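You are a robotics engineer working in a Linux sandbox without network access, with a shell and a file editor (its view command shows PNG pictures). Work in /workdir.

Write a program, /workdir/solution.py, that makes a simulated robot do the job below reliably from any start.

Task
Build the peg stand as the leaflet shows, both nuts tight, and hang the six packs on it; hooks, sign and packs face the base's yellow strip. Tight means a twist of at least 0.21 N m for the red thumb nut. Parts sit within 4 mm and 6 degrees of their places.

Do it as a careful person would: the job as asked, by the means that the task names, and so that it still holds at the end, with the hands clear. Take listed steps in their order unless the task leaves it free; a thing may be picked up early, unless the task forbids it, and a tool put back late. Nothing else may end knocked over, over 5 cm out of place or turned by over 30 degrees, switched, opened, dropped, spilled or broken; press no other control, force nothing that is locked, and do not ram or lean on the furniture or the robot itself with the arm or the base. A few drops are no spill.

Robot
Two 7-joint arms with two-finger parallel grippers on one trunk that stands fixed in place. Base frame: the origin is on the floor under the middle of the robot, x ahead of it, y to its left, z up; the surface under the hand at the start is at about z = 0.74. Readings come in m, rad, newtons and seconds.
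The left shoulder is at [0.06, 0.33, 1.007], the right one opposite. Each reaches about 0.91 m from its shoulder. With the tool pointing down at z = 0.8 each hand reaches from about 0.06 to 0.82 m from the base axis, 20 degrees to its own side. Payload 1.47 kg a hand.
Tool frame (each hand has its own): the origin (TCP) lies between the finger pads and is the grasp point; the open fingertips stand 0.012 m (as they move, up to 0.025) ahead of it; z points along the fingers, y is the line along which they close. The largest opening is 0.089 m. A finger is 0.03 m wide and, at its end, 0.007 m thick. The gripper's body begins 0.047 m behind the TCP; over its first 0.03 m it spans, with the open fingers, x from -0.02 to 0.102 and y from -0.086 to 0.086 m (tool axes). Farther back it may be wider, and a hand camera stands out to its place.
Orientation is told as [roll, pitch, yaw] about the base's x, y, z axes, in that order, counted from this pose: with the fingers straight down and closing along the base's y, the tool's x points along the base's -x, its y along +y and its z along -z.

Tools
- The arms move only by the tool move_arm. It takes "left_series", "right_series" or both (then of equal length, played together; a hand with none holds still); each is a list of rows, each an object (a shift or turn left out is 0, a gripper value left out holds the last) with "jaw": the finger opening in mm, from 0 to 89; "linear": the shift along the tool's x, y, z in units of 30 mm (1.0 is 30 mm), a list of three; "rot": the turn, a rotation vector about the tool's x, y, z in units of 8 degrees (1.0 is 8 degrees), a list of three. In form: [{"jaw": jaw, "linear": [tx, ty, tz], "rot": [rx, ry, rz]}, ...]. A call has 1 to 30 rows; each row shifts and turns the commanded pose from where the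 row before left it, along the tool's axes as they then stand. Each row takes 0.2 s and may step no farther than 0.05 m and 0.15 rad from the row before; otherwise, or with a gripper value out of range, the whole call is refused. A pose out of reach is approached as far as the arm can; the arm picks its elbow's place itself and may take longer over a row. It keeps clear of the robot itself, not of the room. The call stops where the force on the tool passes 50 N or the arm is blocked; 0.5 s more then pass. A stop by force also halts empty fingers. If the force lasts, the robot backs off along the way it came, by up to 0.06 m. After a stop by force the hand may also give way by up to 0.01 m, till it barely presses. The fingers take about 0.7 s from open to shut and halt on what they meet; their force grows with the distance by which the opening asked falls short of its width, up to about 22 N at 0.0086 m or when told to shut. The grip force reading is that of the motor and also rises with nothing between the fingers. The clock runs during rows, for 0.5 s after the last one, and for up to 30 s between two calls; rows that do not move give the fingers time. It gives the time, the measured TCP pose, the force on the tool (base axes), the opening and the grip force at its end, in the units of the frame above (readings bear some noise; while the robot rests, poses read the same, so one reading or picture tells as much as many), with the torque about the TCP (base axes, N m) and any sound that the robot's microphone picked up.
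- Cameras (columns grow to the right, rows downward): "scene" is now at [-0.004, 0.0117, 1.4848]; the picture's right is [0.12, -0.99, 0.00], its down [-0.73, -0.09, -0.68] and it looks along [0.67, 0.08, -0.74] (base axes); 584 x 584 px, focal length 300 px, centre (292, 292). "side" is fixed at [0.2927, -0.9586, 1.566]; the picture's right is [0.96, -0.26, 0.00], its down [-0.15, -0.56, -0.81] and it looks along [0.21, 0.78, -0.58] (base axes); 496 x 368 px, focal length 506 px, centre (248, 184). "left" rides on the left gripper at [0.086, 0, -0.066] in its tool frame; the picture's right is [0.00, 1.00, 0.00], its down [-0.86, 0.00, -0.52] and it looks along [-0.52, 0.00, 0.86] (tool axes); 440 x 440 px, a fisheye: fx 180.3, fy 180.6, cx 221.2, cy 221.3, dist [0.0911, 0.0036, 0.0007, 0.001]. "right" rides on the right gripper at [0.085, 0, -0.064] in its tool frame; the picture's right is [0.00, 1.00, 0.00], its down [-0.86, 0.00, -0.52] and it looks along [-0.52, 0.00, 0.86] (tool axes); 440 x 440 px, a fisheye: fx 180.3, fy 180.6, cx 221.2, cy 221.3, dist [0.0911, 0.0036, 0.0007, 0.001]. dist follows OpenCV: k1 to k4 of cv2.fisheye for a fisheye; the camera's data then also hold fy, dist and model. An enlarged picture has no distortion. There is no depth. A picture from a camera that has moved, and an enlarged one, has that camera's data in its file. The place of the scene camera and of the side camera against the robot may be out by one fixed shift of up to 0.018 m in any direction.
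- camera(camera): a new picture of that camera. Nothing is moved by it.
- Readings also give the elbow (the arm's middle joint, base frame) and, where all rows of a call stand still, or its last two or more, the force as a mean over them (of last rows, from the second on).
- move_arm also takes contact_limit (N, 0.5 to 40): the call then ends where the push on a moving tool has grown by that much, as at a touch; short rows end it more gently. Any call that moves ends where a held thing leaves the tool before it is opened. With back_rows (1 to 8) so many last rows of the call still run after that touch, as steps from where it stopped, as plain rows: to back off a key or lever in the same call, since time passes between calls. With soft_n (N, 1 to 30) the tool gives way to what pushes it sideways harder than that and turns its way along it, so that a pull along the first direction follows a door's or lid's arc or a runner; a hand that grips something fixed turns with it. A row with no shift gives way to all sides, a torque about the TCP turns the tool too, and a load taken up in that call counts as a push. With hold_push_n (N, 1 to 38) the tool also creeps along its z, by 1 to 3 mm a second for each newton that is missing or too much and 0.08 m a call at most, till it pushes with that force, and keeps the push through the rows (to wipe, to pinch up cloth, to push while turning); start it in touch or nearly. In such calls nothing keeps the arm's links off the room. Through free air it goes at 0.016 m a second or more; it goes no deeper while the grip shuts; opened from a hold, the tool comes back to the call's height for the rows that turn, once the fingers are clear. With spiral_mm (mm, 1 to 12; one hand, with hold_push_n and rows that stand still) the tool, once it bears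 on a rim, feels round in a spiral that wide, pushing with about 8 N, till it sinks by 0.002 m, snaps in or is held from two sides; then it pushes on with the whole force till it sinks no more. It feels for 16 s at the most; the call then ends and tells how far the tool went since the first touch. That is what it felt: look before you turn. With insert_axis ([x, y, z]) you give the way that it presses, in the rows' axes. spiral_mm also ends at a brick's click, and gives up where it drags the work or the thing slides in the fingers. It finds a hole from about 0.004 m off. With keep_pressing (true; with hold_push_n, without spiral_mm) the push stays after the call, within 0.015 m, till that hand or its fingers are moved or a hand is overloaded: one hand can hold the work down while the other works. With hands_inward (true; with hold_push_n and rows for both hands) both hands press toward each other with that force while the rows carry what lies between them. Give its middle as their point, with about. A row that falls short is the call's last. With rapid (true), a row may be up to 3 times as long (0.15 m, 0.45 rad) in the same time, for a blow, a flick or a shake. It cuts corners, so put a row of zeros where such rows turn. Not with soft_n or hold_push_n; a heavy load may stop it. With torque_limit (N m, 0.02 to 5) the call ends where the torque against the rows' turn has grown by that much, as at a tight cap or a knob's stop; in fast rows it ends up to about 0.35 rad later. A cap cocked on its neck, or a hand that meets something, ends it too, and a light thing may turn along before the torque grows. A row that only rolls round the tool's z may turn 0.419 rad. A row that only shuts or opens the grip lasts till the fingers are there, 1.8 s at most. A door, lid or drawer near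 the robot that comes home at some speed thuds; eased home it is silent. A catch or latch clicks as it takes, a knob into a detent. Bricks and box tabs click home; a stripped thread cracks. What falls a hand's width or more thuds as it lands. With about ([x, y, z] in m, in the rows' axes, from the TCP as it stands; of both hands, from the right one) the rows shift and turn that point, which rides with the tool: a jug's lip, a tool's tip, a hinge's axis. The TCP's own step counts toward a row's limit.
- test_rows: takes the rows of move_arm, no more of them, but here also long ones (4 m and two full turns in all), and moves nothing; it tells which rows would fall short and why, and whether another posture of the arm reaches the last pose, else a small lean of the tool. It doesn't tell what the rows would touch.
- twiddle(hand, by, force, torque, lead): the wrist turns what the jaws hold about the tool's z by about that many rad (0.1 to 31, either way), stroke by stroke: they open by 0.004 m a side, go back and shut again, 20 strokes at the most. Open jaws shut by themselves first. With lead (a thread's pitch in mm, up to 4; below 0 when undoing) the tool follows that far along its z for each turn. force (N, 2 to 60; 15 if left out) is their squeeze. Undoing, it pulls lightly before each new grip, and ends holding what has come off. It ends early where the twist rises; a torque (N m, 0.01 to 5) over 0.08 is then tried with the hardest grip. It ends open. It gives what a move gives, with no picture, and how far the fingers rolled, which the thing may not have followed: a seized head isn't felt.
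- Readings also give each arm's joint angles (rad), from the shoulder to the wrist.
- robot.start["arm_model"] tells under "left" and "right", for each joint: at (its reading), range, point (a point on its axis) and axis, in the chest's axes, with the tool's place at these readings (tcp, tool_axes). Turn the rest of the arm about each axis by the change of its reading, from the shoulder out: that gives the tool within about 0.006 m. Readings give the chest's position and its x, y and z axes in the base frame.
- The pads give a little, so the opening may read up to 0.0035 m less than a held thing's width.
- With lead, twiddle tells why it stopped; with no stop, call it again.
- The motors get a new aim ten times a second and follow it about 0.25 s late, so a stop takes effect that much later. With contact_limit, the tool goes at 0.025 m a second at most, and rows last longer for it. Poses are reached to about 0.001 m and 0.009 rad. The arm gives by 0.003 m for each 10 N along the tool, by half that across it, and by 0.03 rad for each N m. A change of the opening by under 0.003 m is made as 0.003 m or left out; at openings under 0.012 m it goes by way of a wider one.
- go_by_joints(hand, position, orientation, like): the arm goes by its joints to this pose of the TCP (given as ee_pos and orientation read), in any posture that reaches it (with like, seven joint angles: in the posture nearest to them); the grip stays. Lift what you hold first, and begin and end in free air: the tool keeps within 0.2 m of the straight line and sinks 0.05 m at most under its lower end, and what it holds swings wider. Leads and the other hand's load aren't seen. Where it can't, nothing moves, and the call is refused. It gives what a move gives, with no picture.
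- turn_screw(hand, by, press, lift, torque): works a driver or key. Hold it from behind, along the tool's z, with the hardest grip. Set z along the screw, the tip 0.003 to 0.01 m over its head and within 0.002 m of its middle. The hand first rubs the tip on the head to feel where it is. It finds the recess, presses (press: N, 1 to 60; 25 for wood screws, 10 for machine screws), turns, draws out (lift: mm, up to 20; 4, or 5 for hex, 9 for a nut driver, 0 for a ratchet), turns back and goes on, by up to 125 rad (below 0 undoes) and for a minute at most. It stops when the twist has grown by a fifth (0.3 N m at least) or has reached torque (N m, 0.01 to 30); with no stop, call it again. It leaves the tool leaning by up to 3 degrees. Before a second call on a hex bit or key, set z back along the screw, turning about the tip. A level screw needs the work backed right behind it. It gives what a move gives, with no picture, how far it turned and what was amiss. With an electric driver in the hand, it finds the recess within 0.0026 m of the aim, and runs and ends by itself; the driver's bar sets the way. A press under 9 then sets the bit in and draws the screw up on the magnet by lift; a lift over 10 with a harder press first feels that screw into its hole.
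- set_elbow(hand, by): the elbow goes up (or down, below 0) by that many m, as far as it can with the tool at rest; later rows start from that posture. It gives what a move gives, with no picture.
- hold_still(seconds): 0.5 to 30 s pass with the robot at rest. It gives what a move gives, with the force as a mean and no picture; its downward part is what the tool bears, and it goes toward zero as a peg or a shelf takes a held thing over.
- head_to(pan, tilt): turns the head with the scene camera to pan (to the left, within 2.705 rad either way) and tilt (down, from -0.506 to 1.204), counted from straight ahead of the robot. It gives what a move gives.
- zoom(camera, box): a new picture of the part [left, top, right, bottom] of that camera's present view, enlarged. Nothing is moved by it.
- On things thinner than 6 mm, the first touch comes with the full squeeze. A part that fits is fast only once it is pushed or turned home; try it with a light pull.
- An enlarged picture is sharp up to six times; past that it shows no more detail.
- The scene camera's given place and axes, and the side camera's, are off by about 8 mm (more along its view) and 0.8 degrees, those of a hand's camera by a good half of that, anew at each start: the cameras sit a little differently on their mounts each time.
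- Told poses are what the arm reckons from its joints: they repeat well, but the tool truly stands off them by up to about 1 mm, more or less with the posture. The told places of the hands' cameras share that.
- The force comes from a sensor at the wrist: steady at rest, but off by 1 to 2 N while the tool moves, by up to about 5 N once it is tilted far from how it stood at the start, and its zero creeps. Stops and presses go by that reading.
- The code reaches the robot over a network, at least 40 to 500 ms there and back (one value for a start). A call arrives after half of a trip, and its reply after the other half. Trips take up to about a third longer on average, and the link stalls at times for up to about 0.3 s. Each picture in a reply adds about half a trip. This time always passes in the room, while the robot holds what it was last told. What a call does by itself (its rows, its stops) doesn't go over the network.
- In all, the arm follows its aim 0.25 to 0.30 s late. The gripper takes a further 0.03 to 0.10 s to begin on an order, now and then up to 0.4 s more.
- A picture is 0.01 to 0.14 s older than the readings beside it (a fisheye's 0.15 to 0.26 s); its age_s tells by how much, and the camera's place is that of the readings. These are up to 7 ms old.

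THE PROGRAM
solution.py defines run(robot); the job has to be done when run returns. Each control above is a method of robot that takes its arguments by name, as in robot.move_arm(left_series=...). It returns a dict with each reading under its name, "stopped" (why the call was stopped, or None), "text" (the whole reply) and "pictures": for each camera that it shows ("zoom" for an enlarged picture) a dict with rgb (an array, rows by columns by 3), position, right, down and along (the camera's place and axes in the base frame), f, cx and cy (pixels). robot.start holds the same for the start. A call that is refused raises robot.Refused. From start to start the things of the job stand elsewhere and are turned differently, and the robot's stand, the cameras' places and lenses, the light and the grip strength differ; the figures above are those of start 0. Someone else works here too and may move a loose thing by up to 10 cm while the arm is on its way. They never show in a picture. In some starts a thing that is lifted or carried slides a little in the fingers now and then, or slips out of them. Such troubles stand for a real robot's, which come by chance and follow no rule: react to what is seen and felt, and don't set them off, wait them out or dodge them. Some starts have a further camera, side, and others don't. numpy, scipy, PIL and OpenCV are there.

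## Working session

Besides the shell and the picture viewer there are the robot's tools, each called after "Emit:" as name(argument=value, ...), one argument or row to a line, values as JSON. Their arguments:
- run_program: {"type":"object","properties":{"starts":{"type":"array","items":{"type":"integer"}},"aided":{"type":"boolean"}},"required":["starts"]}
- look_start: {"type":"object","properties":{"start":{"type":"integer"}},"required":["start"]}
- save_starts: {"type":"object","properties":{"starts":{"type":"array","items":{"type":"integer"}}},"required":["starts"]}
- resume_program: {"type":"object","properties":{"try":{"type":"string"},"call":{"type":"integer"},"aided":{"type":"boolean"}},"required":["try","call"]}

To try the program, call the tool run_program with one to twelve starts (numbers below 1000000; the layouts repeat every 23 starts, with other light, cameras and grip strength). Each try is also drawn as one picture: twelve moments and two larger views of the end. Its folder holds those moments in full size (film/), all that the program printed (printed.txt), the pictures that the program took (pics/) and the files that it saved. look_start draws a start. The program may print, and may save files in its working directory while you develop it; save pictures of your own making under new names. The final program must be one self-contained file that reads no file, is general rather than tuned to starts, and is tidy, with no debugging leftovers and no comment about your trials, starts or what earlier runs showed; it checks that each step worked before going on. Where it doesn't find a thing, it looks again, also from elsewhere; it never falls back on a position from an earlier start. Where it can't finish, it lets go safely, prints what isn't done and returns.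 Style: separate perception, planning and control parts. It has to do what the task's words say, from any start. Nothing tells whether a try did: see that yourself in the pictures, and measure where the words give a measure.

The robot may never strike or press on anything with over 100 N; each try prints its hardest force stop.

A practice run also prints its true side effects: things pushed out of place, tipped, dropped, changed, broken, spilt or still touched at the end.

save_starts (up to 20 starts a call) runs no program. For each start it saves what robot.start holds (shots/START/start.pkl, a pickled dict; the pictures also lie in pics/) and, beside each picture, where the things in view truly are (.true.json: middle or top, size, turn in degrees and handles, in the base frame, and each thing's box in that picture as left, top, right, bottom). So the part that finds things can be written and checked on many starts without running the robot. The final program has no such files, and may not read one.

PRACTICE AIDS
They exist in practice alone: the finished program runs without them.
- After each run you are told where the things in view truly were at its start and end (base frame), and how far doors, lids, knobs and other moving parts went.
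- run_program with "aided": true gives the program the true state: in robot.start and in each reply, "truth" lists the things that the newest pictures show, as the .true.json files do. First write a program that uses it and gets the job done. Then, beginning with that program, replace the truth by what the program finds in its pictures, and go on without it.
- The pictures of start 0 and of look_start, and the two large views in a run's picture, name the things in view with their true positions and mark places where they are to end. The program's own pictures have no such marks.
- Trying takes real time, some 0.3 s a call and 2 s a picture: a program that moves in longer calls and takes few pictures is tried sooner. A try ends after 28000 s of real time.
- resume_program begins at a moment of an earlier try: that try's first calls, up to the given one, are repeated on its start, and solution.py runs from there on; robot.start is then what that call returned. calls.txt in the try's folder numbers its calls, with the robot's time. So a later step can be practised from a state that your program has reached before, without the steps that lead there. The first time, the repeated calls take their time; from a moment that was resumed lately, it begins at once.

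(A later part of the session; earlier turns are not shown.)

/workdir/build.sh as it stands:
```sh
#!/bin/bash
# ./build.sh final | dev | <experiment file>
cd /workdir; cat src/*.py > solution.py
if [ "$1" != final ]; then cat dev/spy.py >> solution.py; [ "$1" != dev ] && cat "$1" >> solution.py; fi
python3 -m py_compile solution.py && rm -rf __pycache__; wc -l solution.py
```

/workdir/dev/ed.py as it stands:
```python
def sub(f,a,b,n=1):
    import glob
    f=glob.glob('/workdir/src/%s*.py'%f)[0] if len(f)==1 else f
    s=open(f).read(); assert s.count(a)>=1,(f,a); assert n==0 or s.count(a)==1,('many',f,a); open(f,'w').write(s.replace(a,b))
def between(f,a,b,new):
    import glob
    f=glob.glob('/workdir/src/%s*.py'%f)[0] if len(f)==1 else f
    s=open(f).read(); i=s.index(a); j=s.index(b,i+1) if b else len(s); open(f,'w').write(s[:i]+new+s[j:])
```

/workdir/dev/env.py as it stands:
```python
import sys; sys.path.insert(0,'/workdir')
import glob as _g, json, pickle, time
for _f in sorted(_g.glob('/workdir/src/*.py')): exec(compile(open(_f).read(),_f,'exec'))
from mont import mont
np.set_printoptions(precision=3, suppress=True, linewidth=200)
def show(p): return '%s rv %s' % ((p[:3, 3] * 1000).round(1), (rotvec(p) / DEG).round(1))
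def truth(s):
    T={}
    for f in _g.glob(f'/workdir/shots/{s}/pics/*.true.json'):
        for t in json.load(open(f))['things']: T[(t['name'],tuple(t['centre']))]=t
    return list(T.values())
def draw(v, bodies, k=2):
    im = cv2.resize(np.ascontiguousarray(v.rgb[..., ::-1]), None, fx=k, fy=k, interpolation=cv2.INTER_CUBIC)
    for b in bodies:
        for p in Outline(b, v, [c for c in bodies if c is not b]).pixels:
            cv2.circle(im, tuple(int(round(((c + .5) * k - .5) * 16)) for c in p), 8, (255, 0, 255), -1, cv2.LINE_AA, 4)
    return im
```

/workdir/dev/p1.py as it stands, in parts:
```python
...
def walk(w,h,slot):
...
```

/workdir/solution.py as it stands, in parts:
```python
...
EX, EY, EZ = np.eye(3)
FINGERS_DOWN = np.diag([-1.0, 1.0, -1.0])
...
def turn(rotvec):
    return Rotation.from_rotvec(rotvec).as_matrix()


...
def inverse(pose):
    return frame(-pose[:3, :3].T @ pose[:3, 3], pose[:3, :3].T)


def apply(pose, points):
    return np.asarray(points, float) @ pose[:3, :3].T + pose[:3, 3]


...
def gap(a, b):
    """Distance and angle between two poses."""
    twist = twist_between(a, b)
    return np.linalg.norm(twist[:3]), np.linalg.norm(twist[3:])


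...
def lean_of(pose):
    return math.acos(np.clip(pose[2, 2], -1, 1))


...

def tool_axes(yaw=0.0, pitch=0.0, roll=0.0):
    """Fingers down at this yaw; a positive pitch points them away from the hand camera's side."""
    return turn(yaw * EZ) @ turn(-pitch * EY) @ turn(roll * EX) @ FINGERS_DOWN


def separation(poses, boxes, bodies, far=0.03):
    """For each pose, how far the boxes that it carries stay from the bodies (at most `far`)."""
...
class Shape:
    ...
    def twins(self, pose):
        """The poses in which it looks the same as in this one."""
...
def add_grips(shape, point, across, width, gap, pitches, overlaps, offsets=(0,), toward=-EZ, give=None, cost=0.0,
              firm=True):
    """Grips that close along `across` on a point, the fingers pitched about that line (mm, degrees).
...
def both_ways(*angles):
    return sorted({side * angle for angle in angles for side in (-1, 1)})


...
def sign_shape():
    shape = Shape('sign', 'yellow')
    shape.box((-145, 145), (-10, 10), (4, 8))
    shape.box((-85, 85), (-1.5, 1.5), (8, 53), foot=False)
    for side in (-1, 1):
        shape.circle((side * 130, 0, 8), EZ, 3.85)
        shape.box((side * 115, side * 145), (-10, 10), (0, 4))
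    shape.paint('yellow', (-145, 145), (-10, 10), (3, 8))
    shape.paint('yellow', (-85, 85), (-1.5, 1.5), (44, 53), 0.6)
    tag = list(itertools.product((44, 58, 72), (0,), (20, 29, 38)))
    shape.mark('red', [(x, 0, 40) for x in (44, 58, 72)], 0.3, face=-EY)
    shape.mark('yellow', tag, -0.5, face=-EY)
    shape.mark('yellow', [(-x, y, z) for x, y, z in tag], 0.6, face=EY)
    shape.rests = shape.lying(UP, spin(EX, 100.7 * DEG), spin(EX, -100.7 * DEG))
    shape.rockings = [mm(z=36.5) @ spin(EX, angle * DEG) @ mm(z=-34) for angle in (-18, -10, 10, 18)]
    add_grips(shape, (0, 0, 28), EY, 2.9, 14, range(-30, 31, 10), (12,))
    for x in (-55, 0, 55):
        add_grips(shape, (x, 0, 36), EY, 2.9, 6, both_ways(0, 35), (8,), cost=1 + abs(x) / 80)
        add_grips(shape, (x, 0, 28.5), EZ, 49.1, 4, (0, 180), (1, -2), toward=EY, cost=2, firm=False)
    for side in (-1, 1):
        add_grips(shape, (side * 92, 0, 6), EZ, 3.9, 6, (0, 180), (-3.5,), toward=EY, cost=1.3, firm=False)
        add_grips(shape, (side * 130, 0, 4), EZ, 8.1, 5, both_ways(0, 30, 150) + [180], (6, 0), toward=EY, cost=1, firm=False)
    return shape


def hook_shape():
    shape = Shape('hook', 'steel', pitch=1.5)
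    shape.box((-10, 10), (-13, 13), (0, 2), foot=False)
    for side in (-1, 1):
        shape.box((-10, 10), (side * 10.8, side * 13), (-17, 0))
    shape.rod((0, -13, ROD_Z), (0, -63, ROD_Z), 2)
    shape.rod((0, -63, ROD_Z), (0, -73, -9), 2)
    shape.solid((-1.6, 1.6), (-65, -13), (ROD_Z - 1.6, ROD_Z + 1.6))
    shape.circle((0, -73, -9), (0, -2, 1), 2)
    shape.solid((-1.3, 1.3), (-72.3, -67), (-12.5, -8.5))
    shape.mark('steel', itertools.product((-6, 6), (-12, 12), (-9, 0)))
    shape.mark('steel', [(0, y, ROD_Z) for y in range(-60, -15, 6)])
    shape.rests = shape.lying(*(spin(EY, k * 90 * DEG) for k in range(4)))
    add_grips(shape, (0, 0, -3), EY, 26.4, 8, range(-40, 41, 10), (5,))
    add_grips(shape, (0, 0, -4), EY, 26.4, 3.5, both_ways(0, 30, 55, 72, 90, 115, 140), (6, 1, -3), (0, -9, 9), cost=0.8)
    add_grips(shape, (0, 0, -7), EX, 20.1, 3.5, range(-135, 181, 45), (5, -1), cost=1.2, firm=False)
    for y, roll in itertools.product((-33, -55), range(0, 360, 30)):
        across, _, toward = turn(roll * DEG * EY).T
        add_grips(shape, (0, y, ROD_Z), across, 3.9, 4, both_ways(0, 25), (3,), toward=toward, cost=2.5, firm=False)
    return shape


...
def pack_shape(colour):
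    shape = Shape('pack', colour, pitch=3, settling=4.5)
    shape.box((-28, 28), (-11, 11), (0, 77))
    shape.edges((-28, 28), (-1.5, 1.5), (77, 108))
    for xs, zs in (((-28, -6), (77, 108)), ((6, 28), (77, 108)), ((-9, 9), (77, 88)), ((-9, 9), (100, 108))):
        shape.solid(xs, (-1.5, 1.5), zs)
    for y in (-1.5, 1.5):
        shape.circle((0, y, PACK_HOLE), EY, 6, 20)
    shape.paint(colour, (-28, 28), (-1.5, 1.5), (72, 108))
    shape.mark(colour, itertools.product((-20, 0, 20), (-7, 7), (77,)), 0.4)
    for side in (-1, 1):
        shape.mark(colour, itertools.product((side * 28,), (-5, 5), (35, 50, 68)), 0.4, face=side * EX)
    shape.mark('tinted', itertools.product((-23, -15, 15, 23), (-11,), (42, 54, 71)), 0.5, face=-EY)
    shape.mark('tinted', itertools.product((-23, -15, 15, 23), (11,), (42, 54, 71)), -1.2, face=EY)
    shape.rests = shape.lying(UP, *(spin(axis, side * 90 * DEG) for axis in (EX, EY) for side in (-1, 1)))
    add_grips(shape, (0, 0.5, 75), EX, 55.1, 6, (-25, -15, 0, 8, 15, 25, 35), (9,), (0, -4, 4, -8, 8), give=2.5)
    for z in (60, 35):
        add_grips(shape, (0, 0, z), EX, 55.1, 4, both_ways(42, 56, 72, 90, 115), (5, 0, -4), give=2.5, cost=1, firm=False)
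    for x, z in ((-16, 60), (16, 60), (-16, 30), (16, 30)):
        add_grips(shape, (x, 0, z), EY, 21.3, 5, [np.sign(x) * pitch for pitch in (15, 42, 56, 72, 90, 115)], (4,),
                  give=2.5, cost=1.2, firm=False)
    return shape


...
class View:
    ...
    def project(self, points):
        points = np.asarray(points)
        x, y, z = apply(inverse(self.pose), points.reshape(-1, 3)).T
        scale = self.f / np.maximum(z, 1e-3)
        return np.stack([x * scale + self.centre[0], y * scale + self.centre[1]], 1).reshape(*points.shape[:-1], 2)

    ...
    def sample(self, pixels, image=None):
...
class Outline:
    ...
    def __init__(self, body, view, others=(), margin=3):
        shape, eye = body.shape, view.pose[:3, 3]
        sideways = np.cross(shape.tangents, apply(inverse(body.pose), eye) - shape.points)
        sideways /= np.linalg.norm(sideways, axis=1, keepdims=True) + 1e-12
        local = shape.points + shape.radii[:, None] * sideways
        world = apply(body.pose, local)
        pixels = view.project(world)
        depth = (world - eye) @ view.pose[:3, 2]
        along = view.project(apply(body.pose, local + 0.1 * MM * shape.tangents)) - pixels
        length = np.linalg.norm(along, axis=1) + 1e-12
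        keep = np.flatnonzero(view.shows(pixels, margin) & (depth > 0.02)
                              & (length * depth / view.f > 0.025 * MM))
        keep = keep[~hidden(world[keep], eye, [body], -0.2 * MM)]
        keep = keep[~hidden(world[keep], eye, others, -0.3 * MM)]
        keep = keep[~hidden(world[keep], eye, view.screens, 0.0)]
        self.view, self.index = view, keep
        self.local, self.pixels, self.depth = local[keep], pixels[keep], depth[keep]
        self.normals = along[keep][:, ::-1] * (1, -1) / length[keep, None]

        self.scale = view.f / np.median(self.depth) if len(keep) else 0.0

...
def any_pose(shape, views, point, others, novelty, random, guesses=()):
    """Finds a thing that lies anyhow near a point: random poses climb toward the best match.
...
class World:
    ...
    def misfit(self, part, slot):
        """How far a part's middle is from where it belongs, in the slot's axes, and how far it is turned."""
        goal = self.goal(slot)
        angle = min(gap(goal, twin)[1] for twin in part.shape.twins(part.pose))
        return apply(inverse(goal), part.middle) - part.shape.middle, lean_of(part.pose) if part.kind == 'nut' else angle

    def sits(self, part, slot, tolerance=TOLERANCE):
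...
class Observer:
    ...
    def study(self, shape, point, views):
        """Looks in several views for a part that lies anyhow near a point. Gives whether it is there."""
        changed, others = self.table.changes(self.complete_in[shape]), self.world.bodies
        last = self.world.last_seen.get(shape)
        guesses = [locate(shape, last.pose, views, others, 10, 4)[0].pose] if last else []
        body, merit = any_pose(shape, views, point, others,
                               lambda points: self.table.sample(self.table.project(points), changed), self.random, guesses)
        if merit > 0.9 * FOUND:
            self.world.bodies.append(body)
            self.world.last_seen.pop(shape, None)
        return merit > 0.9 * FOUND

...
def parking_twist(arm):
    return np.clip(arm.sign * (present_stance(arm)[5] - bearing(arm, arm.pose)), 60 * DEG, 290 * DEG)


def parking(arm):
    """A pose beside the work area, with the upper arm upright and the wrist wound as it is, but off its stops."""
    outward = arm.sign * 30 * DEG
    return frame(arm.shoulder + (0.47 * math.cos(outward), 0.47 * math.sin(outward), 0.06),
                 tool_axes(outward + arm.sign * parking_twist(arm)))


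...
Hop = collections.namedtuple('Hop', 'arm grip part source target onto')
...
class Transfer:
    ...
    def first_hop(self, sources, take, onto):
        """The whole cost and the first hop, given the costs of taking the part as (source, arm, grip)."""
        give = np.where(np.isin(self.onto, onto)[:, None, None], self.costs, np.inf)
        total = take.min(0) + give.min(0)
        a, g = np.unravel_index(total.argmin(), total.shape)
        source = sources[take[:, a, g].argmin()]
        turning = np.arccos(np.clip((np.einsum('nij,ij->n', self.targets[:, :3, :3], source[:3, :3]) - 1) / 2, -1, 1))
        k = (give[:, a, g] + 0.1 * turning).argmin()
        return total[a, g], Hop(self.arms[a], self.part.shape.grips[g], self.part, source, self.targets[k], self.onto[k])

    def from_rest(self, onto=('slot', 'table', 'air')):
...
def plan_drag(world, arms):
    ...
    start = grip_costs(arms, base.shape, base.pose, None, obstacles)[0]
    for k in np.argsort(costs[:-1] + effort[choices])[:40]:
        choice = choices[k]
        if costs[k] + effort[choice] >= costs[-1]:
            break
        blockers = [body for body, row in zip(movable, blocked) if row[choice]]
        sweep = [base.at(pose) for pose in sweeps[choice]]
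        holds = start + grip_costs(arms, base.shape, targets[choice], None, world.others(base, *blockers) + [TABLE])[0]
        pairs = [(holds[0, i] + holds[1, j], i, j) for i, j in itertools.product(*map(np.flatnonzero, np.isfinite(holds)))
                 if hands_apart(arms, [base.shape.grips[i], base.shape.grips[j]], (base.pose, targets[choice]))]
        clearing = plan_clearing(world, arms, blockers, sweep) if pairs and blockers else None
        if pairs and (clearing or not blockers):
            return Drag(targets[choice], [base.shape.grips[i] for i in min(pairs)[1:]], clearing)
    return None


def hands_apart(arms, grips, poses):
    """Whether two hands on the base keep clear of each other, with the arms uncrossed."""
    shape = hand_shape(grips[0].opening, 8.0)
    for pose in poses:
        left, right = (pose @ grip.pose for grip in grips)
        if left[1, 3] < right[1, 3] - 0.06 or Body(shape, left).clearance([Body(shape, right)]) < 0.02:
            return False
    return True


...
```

```bash
cd /workdir && cat > /tmp/e.py <<'EOF'
exec(open('dev/ed.py').read())
sub('b', """        add_grips(shape, (side * 130, 0, 4), EZ, 8.1, 5, both_ways(0, 30, 150) + [180], (6, 0), toward=EY, cost=1, firm=False)
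""", """        add_grips(shape, (side * 130, 0, 4), EZ, 8.1, 5, both_ways(0, 30, 150) + [180], (6, 0), toward=EY, cost=1,
                  firm=False)
""")
sub('b', """    add_grips(shape, (0, 0, -4), EY, 26.4, 3.5, both_ways(0, 30, 55, 72, 90, 115, 140), (6, 1, -3), (0, -9, 9), cost=0.8)
""", """    add_grips(shape, (0, 0, -4), EY, 26.4, 3.5, both_ways(0, 30, 55, 72, 90, 115, 140), (6, 1, -3), (0, -9, 9),
              cost=0.8)
""")
sub('b', """        add_grips(shape, (0, 0, z), EX, 55.1, 4, both_ways(42, 56, 72, 90, 115), (5, 0, -4), give=2.5, cost=1, firm=False)
""", """        add_grips(shape, (0, 0, z), EX, 55.1, 4, both_ways(42, 56, 72, 90, 115), (5, 0, -4), give=2.5, cost=1,
                  firm=False)
""")
sub('d', """        angle = min(gap(goal, twin)[1] for twin in part.shape.twins(part.pose))
        return apply(inverse(goal), part.middle) - part.shape.middle, lean_of(part.pose) if part.kind == 'nut' else angle
""", """        offset = apply(inverse(goal), part.middle) - part.shape.middle
        if part.kind == 'nut':
            return offset, lean_of(part.pose)
        return offset, min(gap(goal, twin)[1] for twin in part.shape.twins(part.pose))
""")
sub('e', """        body, merit = any_pose(shape, views, point, others,
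                               lambda points: self.table.sample(self.table.project(points), changed), self.random, guesses)
""", """
        def novelty(points):
            return self.table.sample(self.table.project(points), changed)

        body, merit = any_pose(shape, views, point, others, novelty, self.random, guesses)
""")
sub('f', """        return total[a, g], Hop(self.arms[a], self.part.shape.grips[g], self.part, source, self.targets[k], self.onto[k])
""", """        hop = Hop(self.arms[a], self.part.shape.grips[g], self.part, source, self.targets[k], self.onto[k])
        return total[a, g], hop
""")
sub('f', """        pairs = [(holds[0, i] + holds[1, j], i, j) for i, j in itertools.product(*map(np.flatnonzero, np.isfinite(holds)))
""", """        pairs = [(holds[0, i] + holds[1, j], i, j)
                 for i, j in itertools.product(*map(np.flatnonzero, np.isfinite(holds)))
""")
sub('a', '''def tool_axes(yaw=0.0, pitch=0.0, roll=0.0):
    """Fingers down at this yaw; a positive pitch points them away from the hand camera's side."""
    return turn(yaw * EZ) @ turn(-pitch * EY) @ turn(roll * EX) @ FINGERS_DOWN


''', '')
sub('f', """                 tool_axes(outward + arm.sign * parking_twist(arm)))""", """                 turn((outward + arm.sign * parking_twist(arm)) * EZ) @ FINGERS_DOWN)""")
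sub('c', """        self.normals = along[keep][:, ::-1] * (1, -1) / length[keep, None]

        self.scale""", """        self.normals = along[keep][:, ::-1] * (1, -1) / length[keep, None]
        self.scale""")
EOF
python3 /tmp/e.py; grep -n tool_axes src/*.py dev/spy.py dev/replay.py; awk 'length>120 {print FILENAME": "FNR": "length}' src/*.py
./build.sh final
cat > dev/unused.py <<'EOF'
import ast, re, collections
src=open('solution.py').read(); tree=ast.parse(src)
names=collections.Counter(re.findall(r'[A-Za-z_]\w*', src))
for n in ast.walk(tree):
    if isinstance(n,(ast.FunctionDef,ast.ClassDef)) and names[n.name]<2 and not n.name.startswith('__'): print('unused def',n.name)
    if isinstance(n,ast.FunctionDef):
        used={x.id for x in ast.walk(n) if isinstance(x,ast.Name) and isinstance(x.ctx,ast.Load)}
        for a in n.args.args+n.args.kwonlyargs:
            if a.arg not in used and a.arg!='self': print('unused arg',n.name,a.arg)
        for x in ast.walk(n):
            if isinstance(x,ast.Name) and isinstance(x.ctx,ast.Store) and x.id not in used and x.id!='_': print('unused local',n.name,x.id)
for n in tree.body:
    if isinstance(n,ast.Assign):
        for x in ast.walk(n):
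            if isinstance(x,ast.Name) and isinstance(x.ctx,ast.Store) and names[x.id]<2: print('unused global',x.id)
attrs=collections.Counter(x.attr for x in ast.walk(tree) if isinstance(x,ast.Attribute) and isinstance(x.ctx,ast.Load))
for x in ast.walk(tree):
    if isinstance(x,ast.Attribute) and isinstance(x.ctx,ast.Store) and not attrs[x.attr]: print('unused attr',x.attr)
EOF
python3 dev/unused.py; cat dev/spy.py | head -120
```

```text
2674 solution.py
unused arg hands_apart arms


# ===== dev only =====
import sys, pickle, time, traceback
np.set_printoptions(precision=1, suppress=True, linewidth=200)
_NAME = {'peg stand base': 'base', 'cross bar': 'bar', 'header sign': 'sign', 'red thumb nut': 'nut', 'white post': 'post', 'peg hook': 'hook'}
def _key(shape): return shape.colour if shape.kind == 'pack' else shape.kind
def _show(p): return '%s y%.0f l%.0f' % ((p[:3, 3] * 1000).round(1), yaw_of(p) / DEG, lean_of(p) / DEG)
def _tool(p): s = stance_of(p); return '%s y%.0f t%.0f' % ((p[:3, 3] * 1000).round(1), s[5] / DEG, np.hypot(s[3], s[4]) / DEG)
def _pack(p): return {**p, 'rgb': (cv2.imencode('.png', p['rgb'])[1])}
def snapshot(job):
    w = job.world
    return dict(bodies=[(_key(b.shape), b.pose.copy(), STEPS.index(b.slot) if b.slot else None) for b in w.bodies], clutter=np.packbits(w.clutter),
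                cams={n: (c.mount, c.grey) for n, c in job.observer.cameras.items()},
                readings={k: v for k, v in job.rig.readings.items() if k not in ('pictures', 'text', 'truth')},
                held={a.name: (w.bodies.index(a.held), [g.pose is a.grip.pose for g in a.held.shape.grips].index(True), a.offset) for a in job.rig.arms if a.held in w.bodies},
                failures={a.name: list(a.failures) for a in job.rig.arms}, last={_key(sh): (b.pose, b.airborne) for sh, b in w.last_seen.items()})
def restore(job, s):
    w = job.world; w.bodies = []; w.clutter = np.unpackbits(s['clutter'])[:w.clutter.size].reshape(w.clutter.shape) if 'clutter' in s else w.clutter
    for k, p, i in s['bodies']:
        b = Body(SHAPES.get(k) or PACKS[k], p); b.slot = STEPS[i] if i else None; w.bodies.append(b)
    for n, (m, g) in s['cams'].items(): job.observer.cameras[n].mount, job.observer.cameras[n].grey = m, g
    for k, (p, air) in s.get('last', {}).items(): b = Body(SHAPES.get(k) or PACKS[k], p); b.airborne = air; w.last_seen[b.shape] = b
    for a in job.rig.arms:
        a.held = None; a.failures = s.get('failures', {}).get(a.name, [])
        if a.name in s['held']:
            i, g, o = s['held'][a.name]; a.held = w.bodies[i]; a.grip = a.held.shape.grips[g]; a.offset = o
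class Spy:
    def __init__(s, robot):
        s.r, s.start, s.Refused, s.n, s.pics, s.truth, s.job, s.clock = robot, robot.start, robot.Refused, 0, [], [], None, 0
    def __getattr__(s, name):
        def call(**kw):
            s.n += 1; r = getattr(s.r, name)(**kw); s.clock = r.get('clock', s.clock)
            if name in ('zoom', 'camera'):
                s.pics.append(_pack(list(r['pictures'].values())[-1])); t = r.get('truth') or []
                if isinstance(t, dict): t = t.get('things', [])
                s.truth = list(t) + [u for u in s.truth if all(u['name'] != v['name'] or np.linalg.norm(np.subtract(u['centre'], v['centre'])) > .01 for v in t)]
            elif name == 'test_rows':
                if any('fall short' in k for k in r): print('   #%d test_rows:' % s.n, r['text'][:230].replace('\n', ' '))
            else:
                for h in ('left', 'right'):
                    if h + '_series' in kw or kw.get('hand') == h:
                        P = frame(r[h + '_ee_pos'], Rotation.from_euler('xyz', r[h + '_orientation']).as_matrix() @ FINGERS_DOWN); rows = kw.get(h + '_series', [])
                        o = ' '.join('%s=%s' % (k[:5], v) for k, v in kw.items() if not k.endswith(('series', 'axis', 'hand')))
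                        ex = ' '.join('%s=%s' % (k[-12:], v) for k, v in r.items() if 'rolled' in k or 'since' in k or 'sound' in k or 'hear' in k)
                        print('   #%d %.0fs %s %s%s %s %s F%s w%.1f J%s %s %s' % (s.n, s.clock, h[0].upper(), len(rows) or name, ' jaw%.0f' % rows[0]['jaw'] if rows and 'jaw' in rows[0] else '', o, _tool(P), np.array(r[h + '_wrist_force']), r[h + '_grip_width'] * 1000, np.array(r[h + '_joint angles']), (r['stopped'] or '').split(';')[0].replace('stopped in ', '').replace('the force on the tool changed by as much as was asked', 'TOUCH').replace(' (%s hand)' % h, '')[:90], ex))
            return r
        return call
    def err(s, b):
        ts = [t for t in s.truth if _NAME.get(t['name'], t['name'].split()[0]) == _key(b.shape)]
        if not ts: return ''
        t = min(ts, key=lambda t: np.linalg.norm(b.middle - t['centre'])); f = b.shape.folds
        return '%s e%s a%.0f t%.0f/%s' % (_key(b.shape), (b.middle - t['centre']) * 1000, wrap((yaw_of(b.pose) - t['yaw'] * DEG) * f) / f / DEG, lean_of(b.pose) / DEG, t['tilt'])
def spied(robot):
    sys.stdout = open('log.txt', 'w', buffering=1); spy = Spy(robot); job = spy.job = Job(spy)
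    pickle.dump({**{k: v for k, v in robot.start.items() if k != 'pictures'}, 'pictures': {k: _pack(p) for k, p in robot.start.get('pictures', {}).items()}}, open('start.pkl', 'wb'))
    def describe(a):
        if isinstance(a, Arm): return ('arm', a.name)
        if isinstance(a, Shape): return ('shape', _key(a))
        if isinstance(a, Slot): return ('slot', STEPS.index(a))
        if isinstance(a, Body): return ('body', job.world.bodies.index(a)) if a in job.world.bodies else None
        if isinstance(a, View): return ('view', a.camera.name, _pack(a.picture), [(b.shape.solids, b.pose) for b in a.screens])
        if isinstance(a, list): return ('list', [describe(x) for x in a])
        return ('raw', a)
    init = View.__init__
    def keep(v, c, p, sc=()): init(v, c, p, sc); v.picture = p
    View.__init__ = keep
    def watch(name):
        f = getattr(job.observer, name)
        def g(*args):
            rec = dict(method=name, args=[describe(a) for a in args], before=snapshot(job)); n = spy.n; spy.pics = []; spy.truth = spy.truth if name in ('calibrate', 'study') else []; t0 = time.process_time(); out = 'MISHAP'
            rec['overview'] = _pack(job.observer.overview.picture) if job.observer.overview else None
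            if name in ('study', 'head_clues', 'calibrate'): rec['table'] = describe(job.observer.table)
            if name in ('study', 'head_clues'): rec['complete'] = describe(job.observer.complete_in[args[0]])
            try: out = f(*args); return out
            finally:
                rec.update(pics=spy.pics, truth=spy.truth, after=snapshot(job)); pickle.dump(rec, open('o%04d_%s.pkl' % (n, name), 'wb'))
                bs = [a for a in args if isinstance(a, Body)] + [a.held for a in args if isinstance(a, Arm) and a.held] + [job.world.mounted(a.host) for a in args if isinstance(a, Slot) and name == 'align']
                if name == 'study': bs = [job.world.bodies[-1]] if out is not False and out is not np.False_ and out != 'MISHAP' else []; out = '%s at %s: %s' % (_key(args[0]), args[1] * 1000, out)
                if name == 'head_clues': out = '%s %s' % (_key(args[0]), [list(map(int, p * 1000)) for p in out] if out != 'MISHAP' else out)
                if name == 'seen_in' and out != 'MISHAP': o, a = job.world.misfit(out[0], args[2]); bs = [out[0]]; out = '%s m%.2f off%s/%.0f %s' % (args[2].name[:10], out[1], o * 1000, a / DEG, 'sits' if job.world.sits(out[0], args[2]) else 'OFF')
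                lack = [_key(sh) for sh in [*SHAPES.values(), *PACKS.values()] if job.world.lacks(sh) > 0]
                if name in ('survey', 'calibrate'): bs = [b for b in job.world.bodies if spy.err(b) and not b.slot and min(np.linalg.norm(b.middle - t['centre']) for t in spy.truth) > .005]
                print(' o%04d %s %.1fs %s %s %s' % (n, name, time.process_time() - t0, ' '.join('slid%s/%.0f' % (1000 * twist_between(inverse(a.offset), a.grip.pose)[:3], gap(inverse(a.offset), a.grip.pose)[1] / DEG) for a in args if isinstance(a, Arm) and a.held) if isinstance(out, (np.ndarray, View)) or out is None else out, 'lack %s' % lack if lack else '', '; '.join(spy.err(b) or _key(b.shape) + _show(b.pose) for b in bs if b)))
        setattr(job.observer, name, g)
    for name in ('first_survey', 'calibrate', 'survey', 'head_clues', 'study', 'inspect', 'align', 'seen_in'):
        if hasattr(job.observer, name): watch(name)
    shift, advance, nudge, safe, drag = job.shift, job.advance, job.handler.nudge, job.handler.make_safe, job.handler.drag_base
    def shift2(hop, slot): print(' HOP', hop.arm.name, _key(hop.part.shape), _show(hop.source), '->', _show(hop.target), hop.onto, 'grip', _tool(hop.grip.pose), 'w%.0f c%.1f' % (hop.grip.width, hop.grip.cost), 'cpu %.0f' % time.process_time()); return shift(hop, slot)
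    def advance2(slot): print('== %s  #%d %.0fs cpu %.0fs' % (slot.name, spy.n, spy.clock, time.process_time())); pickle.dump(snapshot(job), open('s%04d.pkl' % spy.n, 'wb')); return advance(slot)
    def nudge2(p): print(' NUDGE', p.arm.name, _key(p.part.shape), _show(p.part.pose), _tool(p.tool), p.shift * 1000); return nudge(p)
    def drag2(d): print(' DRAG', _show(job.world.one('base').pose), '->', _show(d.target)); return drag(d)
    def safe2():
        e = sys.exc_info()[1]; print(' MISHAP #%d' % spy.n, repr(e))
        if not isinstance(e, Mishap): print('BUG', traceback.format_exc()); print('BUG', repr(e)[:100], file=sys.__stdout__)
        return safe()
    job.shift, job.advance, job.handler.nudge, job.handler.make_safe, job.handler.drag_base = shift2, advance2, nudge2, safe2, drag2
    return spy, job
_run, _Job = run, Job
def run(robot):
    global Job
    t0 = time.time(); spy, job = spied(robot); Job = lambda robot: job
    try: experiment(spy, job) if 'experiment' in globals() else _run(spy)
    except Exception: print(traceback.format_exc()); print('CRASH', traceback.format_exc()[-300:], file=sys.__stdout__)
    finally: Job = _Job
    print('END #%d %.0fs cpu %.0fs real %.0fs' % (spy.n, spy.clock, time.process_time(), time.time() - t0))
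```

```bash
cd /workdir && cat > /tmp/e.py <<'EOF'
exec(open('dev/ed.py').read())
sub('f', "hands_apart(arms, [base", "hands_apart([base")
sub('f', "def hands_apart(arms, grips, poses):", "def hands_apart(grips, poses):")
EOF
python3 /tmp/e.py; ./build.sh dev; grep -c "def experiment" solution.py; df -h /workdir | tail -1; du -sh runs
```

```text
2780 solution.py
0
/dev/vda        252G  9.5G   72G  12% /
7.9G	runs
```

Emit:
run_program(
  starts=[414,416,417,422,424,425],
  aided=true,
)

```text
start 414: the program ran to its end; ended at 1239 s after 655 calls; force stops 0; side effects: none; picture: runs/028_start414/film.png
truly, at the start (base frame, m): peg stand base middle [0.657, 0.067, 0.762], turned -90.0 degrees; white post middle [0.789, 0.428, 0.842], turned -92.0 degrees; white post middle [0.785, 0.338, 0.842], turned -92.0 degrees; cross bar middle [0.499, 0.082, 0.748], turned -96.0 degrees; header sign middle [0.786, 0.082, 0.766], turned -87.0 degrees; peg hook middle [0.679, 0.447, 0.775], turned -92.0 degrees; green hand wipes pack middle [0.578, -0.246, 0.798], turned -64.0 degrees; green hand wipes pack middle [0.733, -0.274, 0.798], turned -69.0 degrees; peg hook middle [0.677, 0.387, 0.775], turned -92.0 degrees; pink face wipes pack middle [0.615, -0.328, 0.798], turned -64.0 degrees; pink face wipes pack middle [0.637, -0.219, 0.798], turned -69.0 degrees; peg hook middle [0.675, 0.327, 0.775], turned -92.0 degrees; blue lens wipes pack middle [0.696, -0.192, 0.798], turned -64.0 degrees; blue lens wipes pack middle [0.674, -0.301, 0.798], turned -69.0 degrees; red thumb nut middle [0.594, 0.279, 0.748], turned -105.0 degrees; red thumb nut middle [0.48, 0.487, 0.748], turned 41.0 degrees
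truly, at the end (base frame, m): peg stand base middle [0.624, 0.064, 0.762], turned -90.0 degrees; white post middle [0.663, -0.066, 0.84], turned -92.0 degrees; white post middle [0.665, 0.194, 0.84], turned -91.0 degrees; cross bar middle [0.664, 0.065, 0.903], turned -91.0 degrees; header sign middle [0.664, 0.065, 0.937], turned -91.0 degrees; peg hook middle [0.633, -0.015, 0.904], turned -90.0 degrees; green hand wipes pack middle [0.636, 0.145, 0.855], turned -92.0 degrees; green hand wipes pack middle [0.613, 0.145, 0.854], turned -90.0 degrees; peg hook middle [0.634, 0.145, 0.904], turned -91.0 degrees; pink face wipes pack middle [0.639, 0.065, 0.855], turned -90.0 degrees; pink face wipes pack middle [0.611, 0.065, 0.854], turned -92.0 degrees; peg hook middle [0.634, 0.065, 0.904], turned -91.0 degrees; blue lens wipes pack middle [0.612, -0.015, 0.854], turned -91.0 degrees; blue lens wipes pack middle [0.635, -0.015, 0.855], turned -92.0 degrees; red thumb nut middle [0.663, -0.066, 0.927], turned -167.0 degrees; red thumb nut middle [0.664, 0.194, 0.927], turned -14.0 degrees

start 416: the program ran to its end; ended at 1631 s after 771 calls; force stops 0; side effects: none; picture: runs/028_start416/film.png
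truly, at the start (base frame, m): peg stand base middle [0.611, 0.037, 0.762], turned -3.0 degrees; white post middle [0.649, 0.346, 0.842], turned -88.0 degrees; white post middle [0.653, 0.256, 0.842], turned -88.0 degrees; cross bar middle [0.421, -0.026, 0.748], turned -93.0 degrees; header sign middle [0.37, 0.0, 0.766], turned 91.0 degrees; peg hook middle [0.538, 0.357, 0.775], turned -88.0 degrees; green hand wipes pack middle [0.549, -0.292, 0.798], turned -117.0 degrees; green hand wipes pack middle [0.618, -0.434, 0.798], turned -122.0 degrees; peg hook middle [0.541, 0.297, 0.775], turned -88.0 degrees; pink face wipes pack middle [0.505, -0.37, 0.798], turned -117.0 degrees; pink face wipes pack middle [0.606, -0.324, 0.798], turned -122.0 degrees; peg hook middle [0.543, 0.237, 0.775], turned -88.0 degrees; blue lens wipes pack middle [0.663, -0.356, 0.798], turned -117.0 degrees; blue lens wipes pack middle [0.562, -0.402, 0.798], turned -122.0 degrees; red thumb nut middle [0.631, 0.194, 0.75], turned 119.0 degrees; red thumb nut middle [0.729, 0.199, 0.748], turned 52.0 degrees
truly, at the end (base frame, m): peg stand base middle [0.558, 0.061, 0.762], turned -2.0 degrees; white post middle [0.43, 0.104, 0.841], turned -93.0 degrees; white post middle [0.689, 0.097, 0.84], turned -2.0 degrees; cross bar middle [0.56, 0.1, 0.903], turned 178.0 degrees; header sign middle [0.56, 0.1, 0.937], turned -2.0 degrees; peg hook middle [0.559, 0.07, 0.904], turned -2.0 degrees; green hand wipes pack middle [0.479, 0.076, 0.855], turned -1.0 degrees; green hand wipes pack middle [0.478, 0.051, 0.854], turned -2.0 degrees; peg hook middle [0.639, 0.067, 0.904], turned -2.0 degrees; pink face wipes pack middle [0.558, 0.049, 0.854], turned -2.0 degrees; pink face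 wipes pack middle [0.559, 0.075, 0.855], turned -2.0 degrees; peg hook middle [0.479, 0.072, 0.904], turned -2.0 degrees; blue lens wipes pack middle [0.638, 0.048, 0.854], turned -2.0 degrees; blue lens wipes pack middle [0.639, 0.071, 0.855], turned -1.0 degrees; red thumb nut middle [0.689, 0.096, 0.927], turned 142.0 degrees; red thumb nut middle [0.43, 0.104, 0.927], turned 63.0 degrees

start 417: the program ran to its end; ended at 2275 s after 1038 calls; force stops 0; side effects: none; picture: runs/028_start417/film.png
truly, at the start (base frame, m): peg stand base middle [0.651, 0.001, 0.762], turned -101.0 degrees; white post middle [0.672, 0.382, 0.842], turned -96.0 degrees; white post middle [0.662, 0.293, 0.842], turned -96.0 degrees; cross bar middle [0.395, -0.081, 0.748], turned 89.0 degrees; header sign middle [0.5, 0.059, 0.766], turned -86.0 degrees; peg hook middle [0.564, 0.409, 0.775], turned -96.0 degrees; green hand wipes pack middle [0.494, -0.302, 0.798], turned -66.0 degrees; green hand wipes pack middle [0.648, -0.338, 0.798], turned -71.0 degrees; peg hook middle [0.557, 0.35, 0.775], turned -96.0 degrees; pink face wipes pack middle [0.527, -0.386, 0.798], turned -66.0 degrees; pink face wipes pack middle [0.554, -0.278, 0.798], turned -71.0 degrees; peg hook middle [0.55, 0.29, 0.775], turned -96.0 degrees; blue lens wipes pack middle [0.615, -0.254, 0.798], turned -66.0 degrees; blue lens wipes pack middle [0.588, -0.362, 0.798], turned -71.0 degrees; red thumb nut middle [0.714, 0.393, 0.751], turned -78.0 degrees; red thumb nut middle [0.678, 0.228, 0.754], turned 0.0 degrees
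truly, at the end (base frame, m): peg stand base middle [0.614, 0.027, 0.762], turned -87.0 degrees; white post middle [0.647, 0.159, 0.84], turned -87.0 degrees; white post middle [0.66, -0.101, 0.84], turned -177.0 degrees; cross bar middle [0.654, 0.029, 0.903], turned 93.0 degrees; header sign middle [0.5, 0.059, 0.766], turned -86.0 degrees; peg hook middle [0.623, 0.028, 0.904], turned -87.0 degrees; green hand wipes pack middle [0.494, -0.302, 0.798], turned -66.0 degrees; green hand wipes pack middle [0.648, -0.338, 0.798], turned -71.0 degrees; peg hook middle [0.68, 0.31, 0.761], turned -129.0 degrees; pink face wipes pack middle [0.527, -0.386, 0.798], turned -66.0 degrees; pink face wipes pack middle [0.554, -0.278, 0.798], turned -71.0 degrees; peg hook middle [0.619, 0.107, 0.904], turned -87.0 degrees; blue lens wipes pack middle [0.615, -0.254, 0.798], turned -66.0 degrees; blue lens wipes pack middle [0.588, -0.362, 0.798], turned -71.0 degrees; red thumb nut middle [0.72, 0.391, 0.751], turned -77.0 degrees; red thumb nut middle [0.679, 0.228, 0.754], turned -2.0 degrees

start 422: the program ran to its end; ended at 1346 s after 624 calls; force stops 0; side effects: none; picture: runs/028_start422/film.png
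truly, at the start (base frame, m): peg stand base middle [0.71, -0.032, 0.762], turned -88.0 degrees; white post middle [0.78, 0.293, 0.842], turned -90.0 degrees; white post middle [0.78, 0.204, 0.842], turned -90.0 degrees; cross bar middle [0.473, -0.009, 0.748], turned -84.0 degrees; header sign middle [0.539, -0.078, 0.766], turned -88.0 degrees; peg hook middle [0.669, 0.308, 0.775], turned -90.0 degrees; green hand wipes pack middle [0.595, -0.304, 0.798], turned -121.0 degrees; green hand wipes pack middle [0.655, -0.45, 0.798], turned -126.0 degrees; peg hook middle [0.67, 0.248, 0.775], turned -90.0 degrees; pink face wipes pack middle [0.546, -0.379, 0.798], turned -121.0 degrees; pink face wipes pack middle [0.65, -0.339, 0.798], turned -126.0 degrees; peg hook middle [0.67, 0.188, 0.775], turned -90.0 degrees; blue lens wipes pack middle [0.704, -0.375, 0.798], turned -121.0 degrees; blue lens wipes pack middle [0.601, -0.415, 0.798], turned -126.0 degrees; red thumb nut middle [0.793, 0.157, 0.76], turned -45.0 degrees; red thumb nut middle [0.719, 0.387, 0.748], turned 149.0 degrees
truly, at the end (base frame, m): peg stand base middle [0.613, -0.032, 0.762], turned -88.0 degrees; white post middle [0.657, -0.16, 0.84], turned -89.0 degrees; white post middle [0.648, 0.1, 0.84], turned -89.0 degrees; cross bar middle [0.653, -0.03, 0.903], turned -88.0 degrees; header sign middle [0.653, -0.03, 0.937], turned -87.0 degrees; peg hook middle [0.626, -0.11, 0.904], turned -88.0 degrees; green hand wipes pack middle [0.62, 0.049, 0.855], turned -88.0 degrees; green hand wipes pack middle [0.597, 0.048, 0.854], turned -87.0 degrees; peg hook middle [0.622, -0.031, 0.904], turned -88.0 degrees; pink face wipes pack middle [0.599, -0.031, 0.854], turned -87.0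 degrees; pink face wipes pack middle [0.625, -0.03, 0.855], turned -89.0 degrees; peg hook middle [0.619, 0.049, 0.904], turned -88.0 degrees; blue lens wipes pack middle [0.604, -0.111, 0.854], turned -87.0 degrees; blue lens wipes pack middle [0.629, -0.11, 0.855], turned -88.0 degrees; red thumb nut middle [0.657, -0.16, 0.927], turned -136.0 degrees; red thumb nut middle [0.648, 0.1, 0.927], turned 105.0 degrees

start 424: the program ran to its end; ended at 1389 s after 669 calls; force stops 0; side effects: none; picture: runs/028_start424/film.png
truly, at the start (base frame, m): peg stand base middle [0.696, 0.053, 0.762], turned -81.0 degrees; white post middle [0.741, 0.403, 0.842], turned -103.0 degrees; white post middle [0.721, 0.316, 0.842], turned -103.0 degrees; cross bar middle [0.445, -0.018, 0.748], turned -94.0 degrees; header sign middle [0.517, 0.054, 0.766], turned -96.0 degrees; peg hook middle [0.637, 0.443, 0.775], turned -103.0 degrees; green hand wipes pack middle [0.559, -0.194, 0.798], turned -102.0 degrees; green hand wipes pack middle [0.662, -0.314, 0.798], turned -107.0 degrees; peg hook middle [0.623, 0.384, 0.775], turned -103.0 degrees; pink face wipes pack middle [0.536, -0.282, 0.798], turned -102.0 degrees; pink face wipes pack middle [0.622, -0.211, 0.798], turned -107.0 degrees; peg hook middle [0.61, 0.326, 0.775], turned -103.0 degrees; blue lens wipes pack middle [0.685, -0.227, 0.798], turned -102.0 degrees; blue lens wipes pack middle [0.599, -0.298, 0.798], turned -107.0 degrees; red thumb nut middle [0.445, 0.348, 0.748], turned -134.0 degrees; red thumb nut middle [0.752, 0.223, 0.748], turned -136.0 degrees
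truly, at the end (base frame, m): peg stand base middle [0.633, 0.079, 0.762], turned -93.0 degrees; white post middle [0.679, 0.207, 0.84], turned -94.0 degrees; white post middle [0.666, -0.053, 0.84], turned 176.0 degrees; cross bar middle [0.672, 0.077, 0.903], turned -93.0 degrees; header sign middle [0.672, 0.077, 0.937], turned -93.0 degrees; peg hook middle [0.637, -0.001, 0.904], turned -93.0 degrees; green hand wipes pack middle [0.651, 0.158, 0.855], turned -93.0 degrees; green hand wipes pack middle [0.626, 0.159, 0.854], turned -92.0 degrees; peg hook middle [0.642, 0.079, 0.904], turned -93.0 degrees; pink face wipes pack middle [0.621, 0.08, 0.854], turned -93.0 degrees; pink face wipes pack middle [0.646, 0.078, 0.855], turned -92.0 degrees; peg hook middle [0.646, 0.158, 0.904], turned -93.0 degrees; blue lens wipes pack middle [0.641, -0.001, 0.855], turned -93.0 degrees; blue lens wipes pack middle [0.617, 0.0, 0.854], turned -93.0 degrees; red thumb nut middle [0.679, 0.207, 0.927], turned 157.0 degrees; red thumb nut middle [0.665, -0.053, 0.927], turned 19.0 degrees

start 425: the program ran to its end; ended at 1339 s after 619 calls; force stops 0; side effects: none; picture: runs/028_start425/film.png
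truly, at the start (base frame, m): peg stand base middle [0.701, 0.036, 0.762], turned -100.0 degrees; white post middle [0.679, 0.396, 0.842], turned -91.0 degrees; white post middle [0.678, 0.306, 0.842], turned -91.0 degrees; cross bar middle [0.46, 0.015, 0.748], turned 85.0 degrees; header sign middle [0.542, 0.073, 0.766], turned -90.0 degrees; peg hook middle [0.569, 0.412, 0.775], turned -91.0 degrees; green hand wipes pack middle [0.623, -0.207, 0.798], turned -115.0 degrees; green hand wipes pack middle [0.697, -0.346, 0.798], turned -120.0 degrees; peg hook middle [0.568, 0.352, 0.775], turned -91.0 degrees; pink face wipes pack middle [0.582, -0.287, 0.798], turned -115.0 degrees; pink face wipes pack middle [0.681, -0.236, 0.798], turned -120.0 degrees; peg hook middle [0.567, 0.292, 0.775], turned -91.0 degrees; blue lens wipes pack middle [0.738, -0.266, 0.798], turned -115.0 degrees; blue lens wipes pack middle [0.64, -0.316, 0.798], turned -120.0 degrees; red thumb nut middle [0.562, 0.459, 0.75], turned 168.0 degrees; red thumb nut middle [0.497, 0.237, 0.748], turned -106.0 degrees
truly, at the end (base frame, m): peg stand base middle [0.606, 0.059, 0.762], turned -100.0 degrees; white post middle [0.668, 0.18, 0.84], turned -100.0 degrees; white post middle [0.622, -0.076, 0.84], turned 169.0 degrees; cross bar middle [0.645, 0.053, 0.903], turned 80.0 degrees; header sign middle [0.645, 0.053, 0.937], turned -99.0 degrees; peg hook middle [0.629, 0.136, 0.904], turned -100.0 degrees; green hand wipes pack middle [0.632, 0.136, 0.855], turned -100.0 degrees; green hand wipes pack middle [0.607, 0.14, 0.854], turned -100.0 degrees; peg hook middle [0.615, 0.058, 0.904], turned -100.0 degrees; pink face wipes pack middle [0.594, 0.061, 0.854], turned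 -101.0 degrees; pink face wipes pack middle [0.619, 0.058, 0.855], turned -101.0 degrees; peg hook middle [0.6, -0.021, 0.904], turned -100.0 degrees; blue lens wipes pack middle [0.581, -0.017, 0.854], turned -101.0 degrees; blue lens wipes pack middle [0.605, -0.021, 0.855], turned -100.0 degrees; red thumb nut middle [0.622, -0.076, 0.927], turned 115.0 degrees; red thumb nut middle [0.667, 0.18, 0.927], turned -138.0 degrees
```

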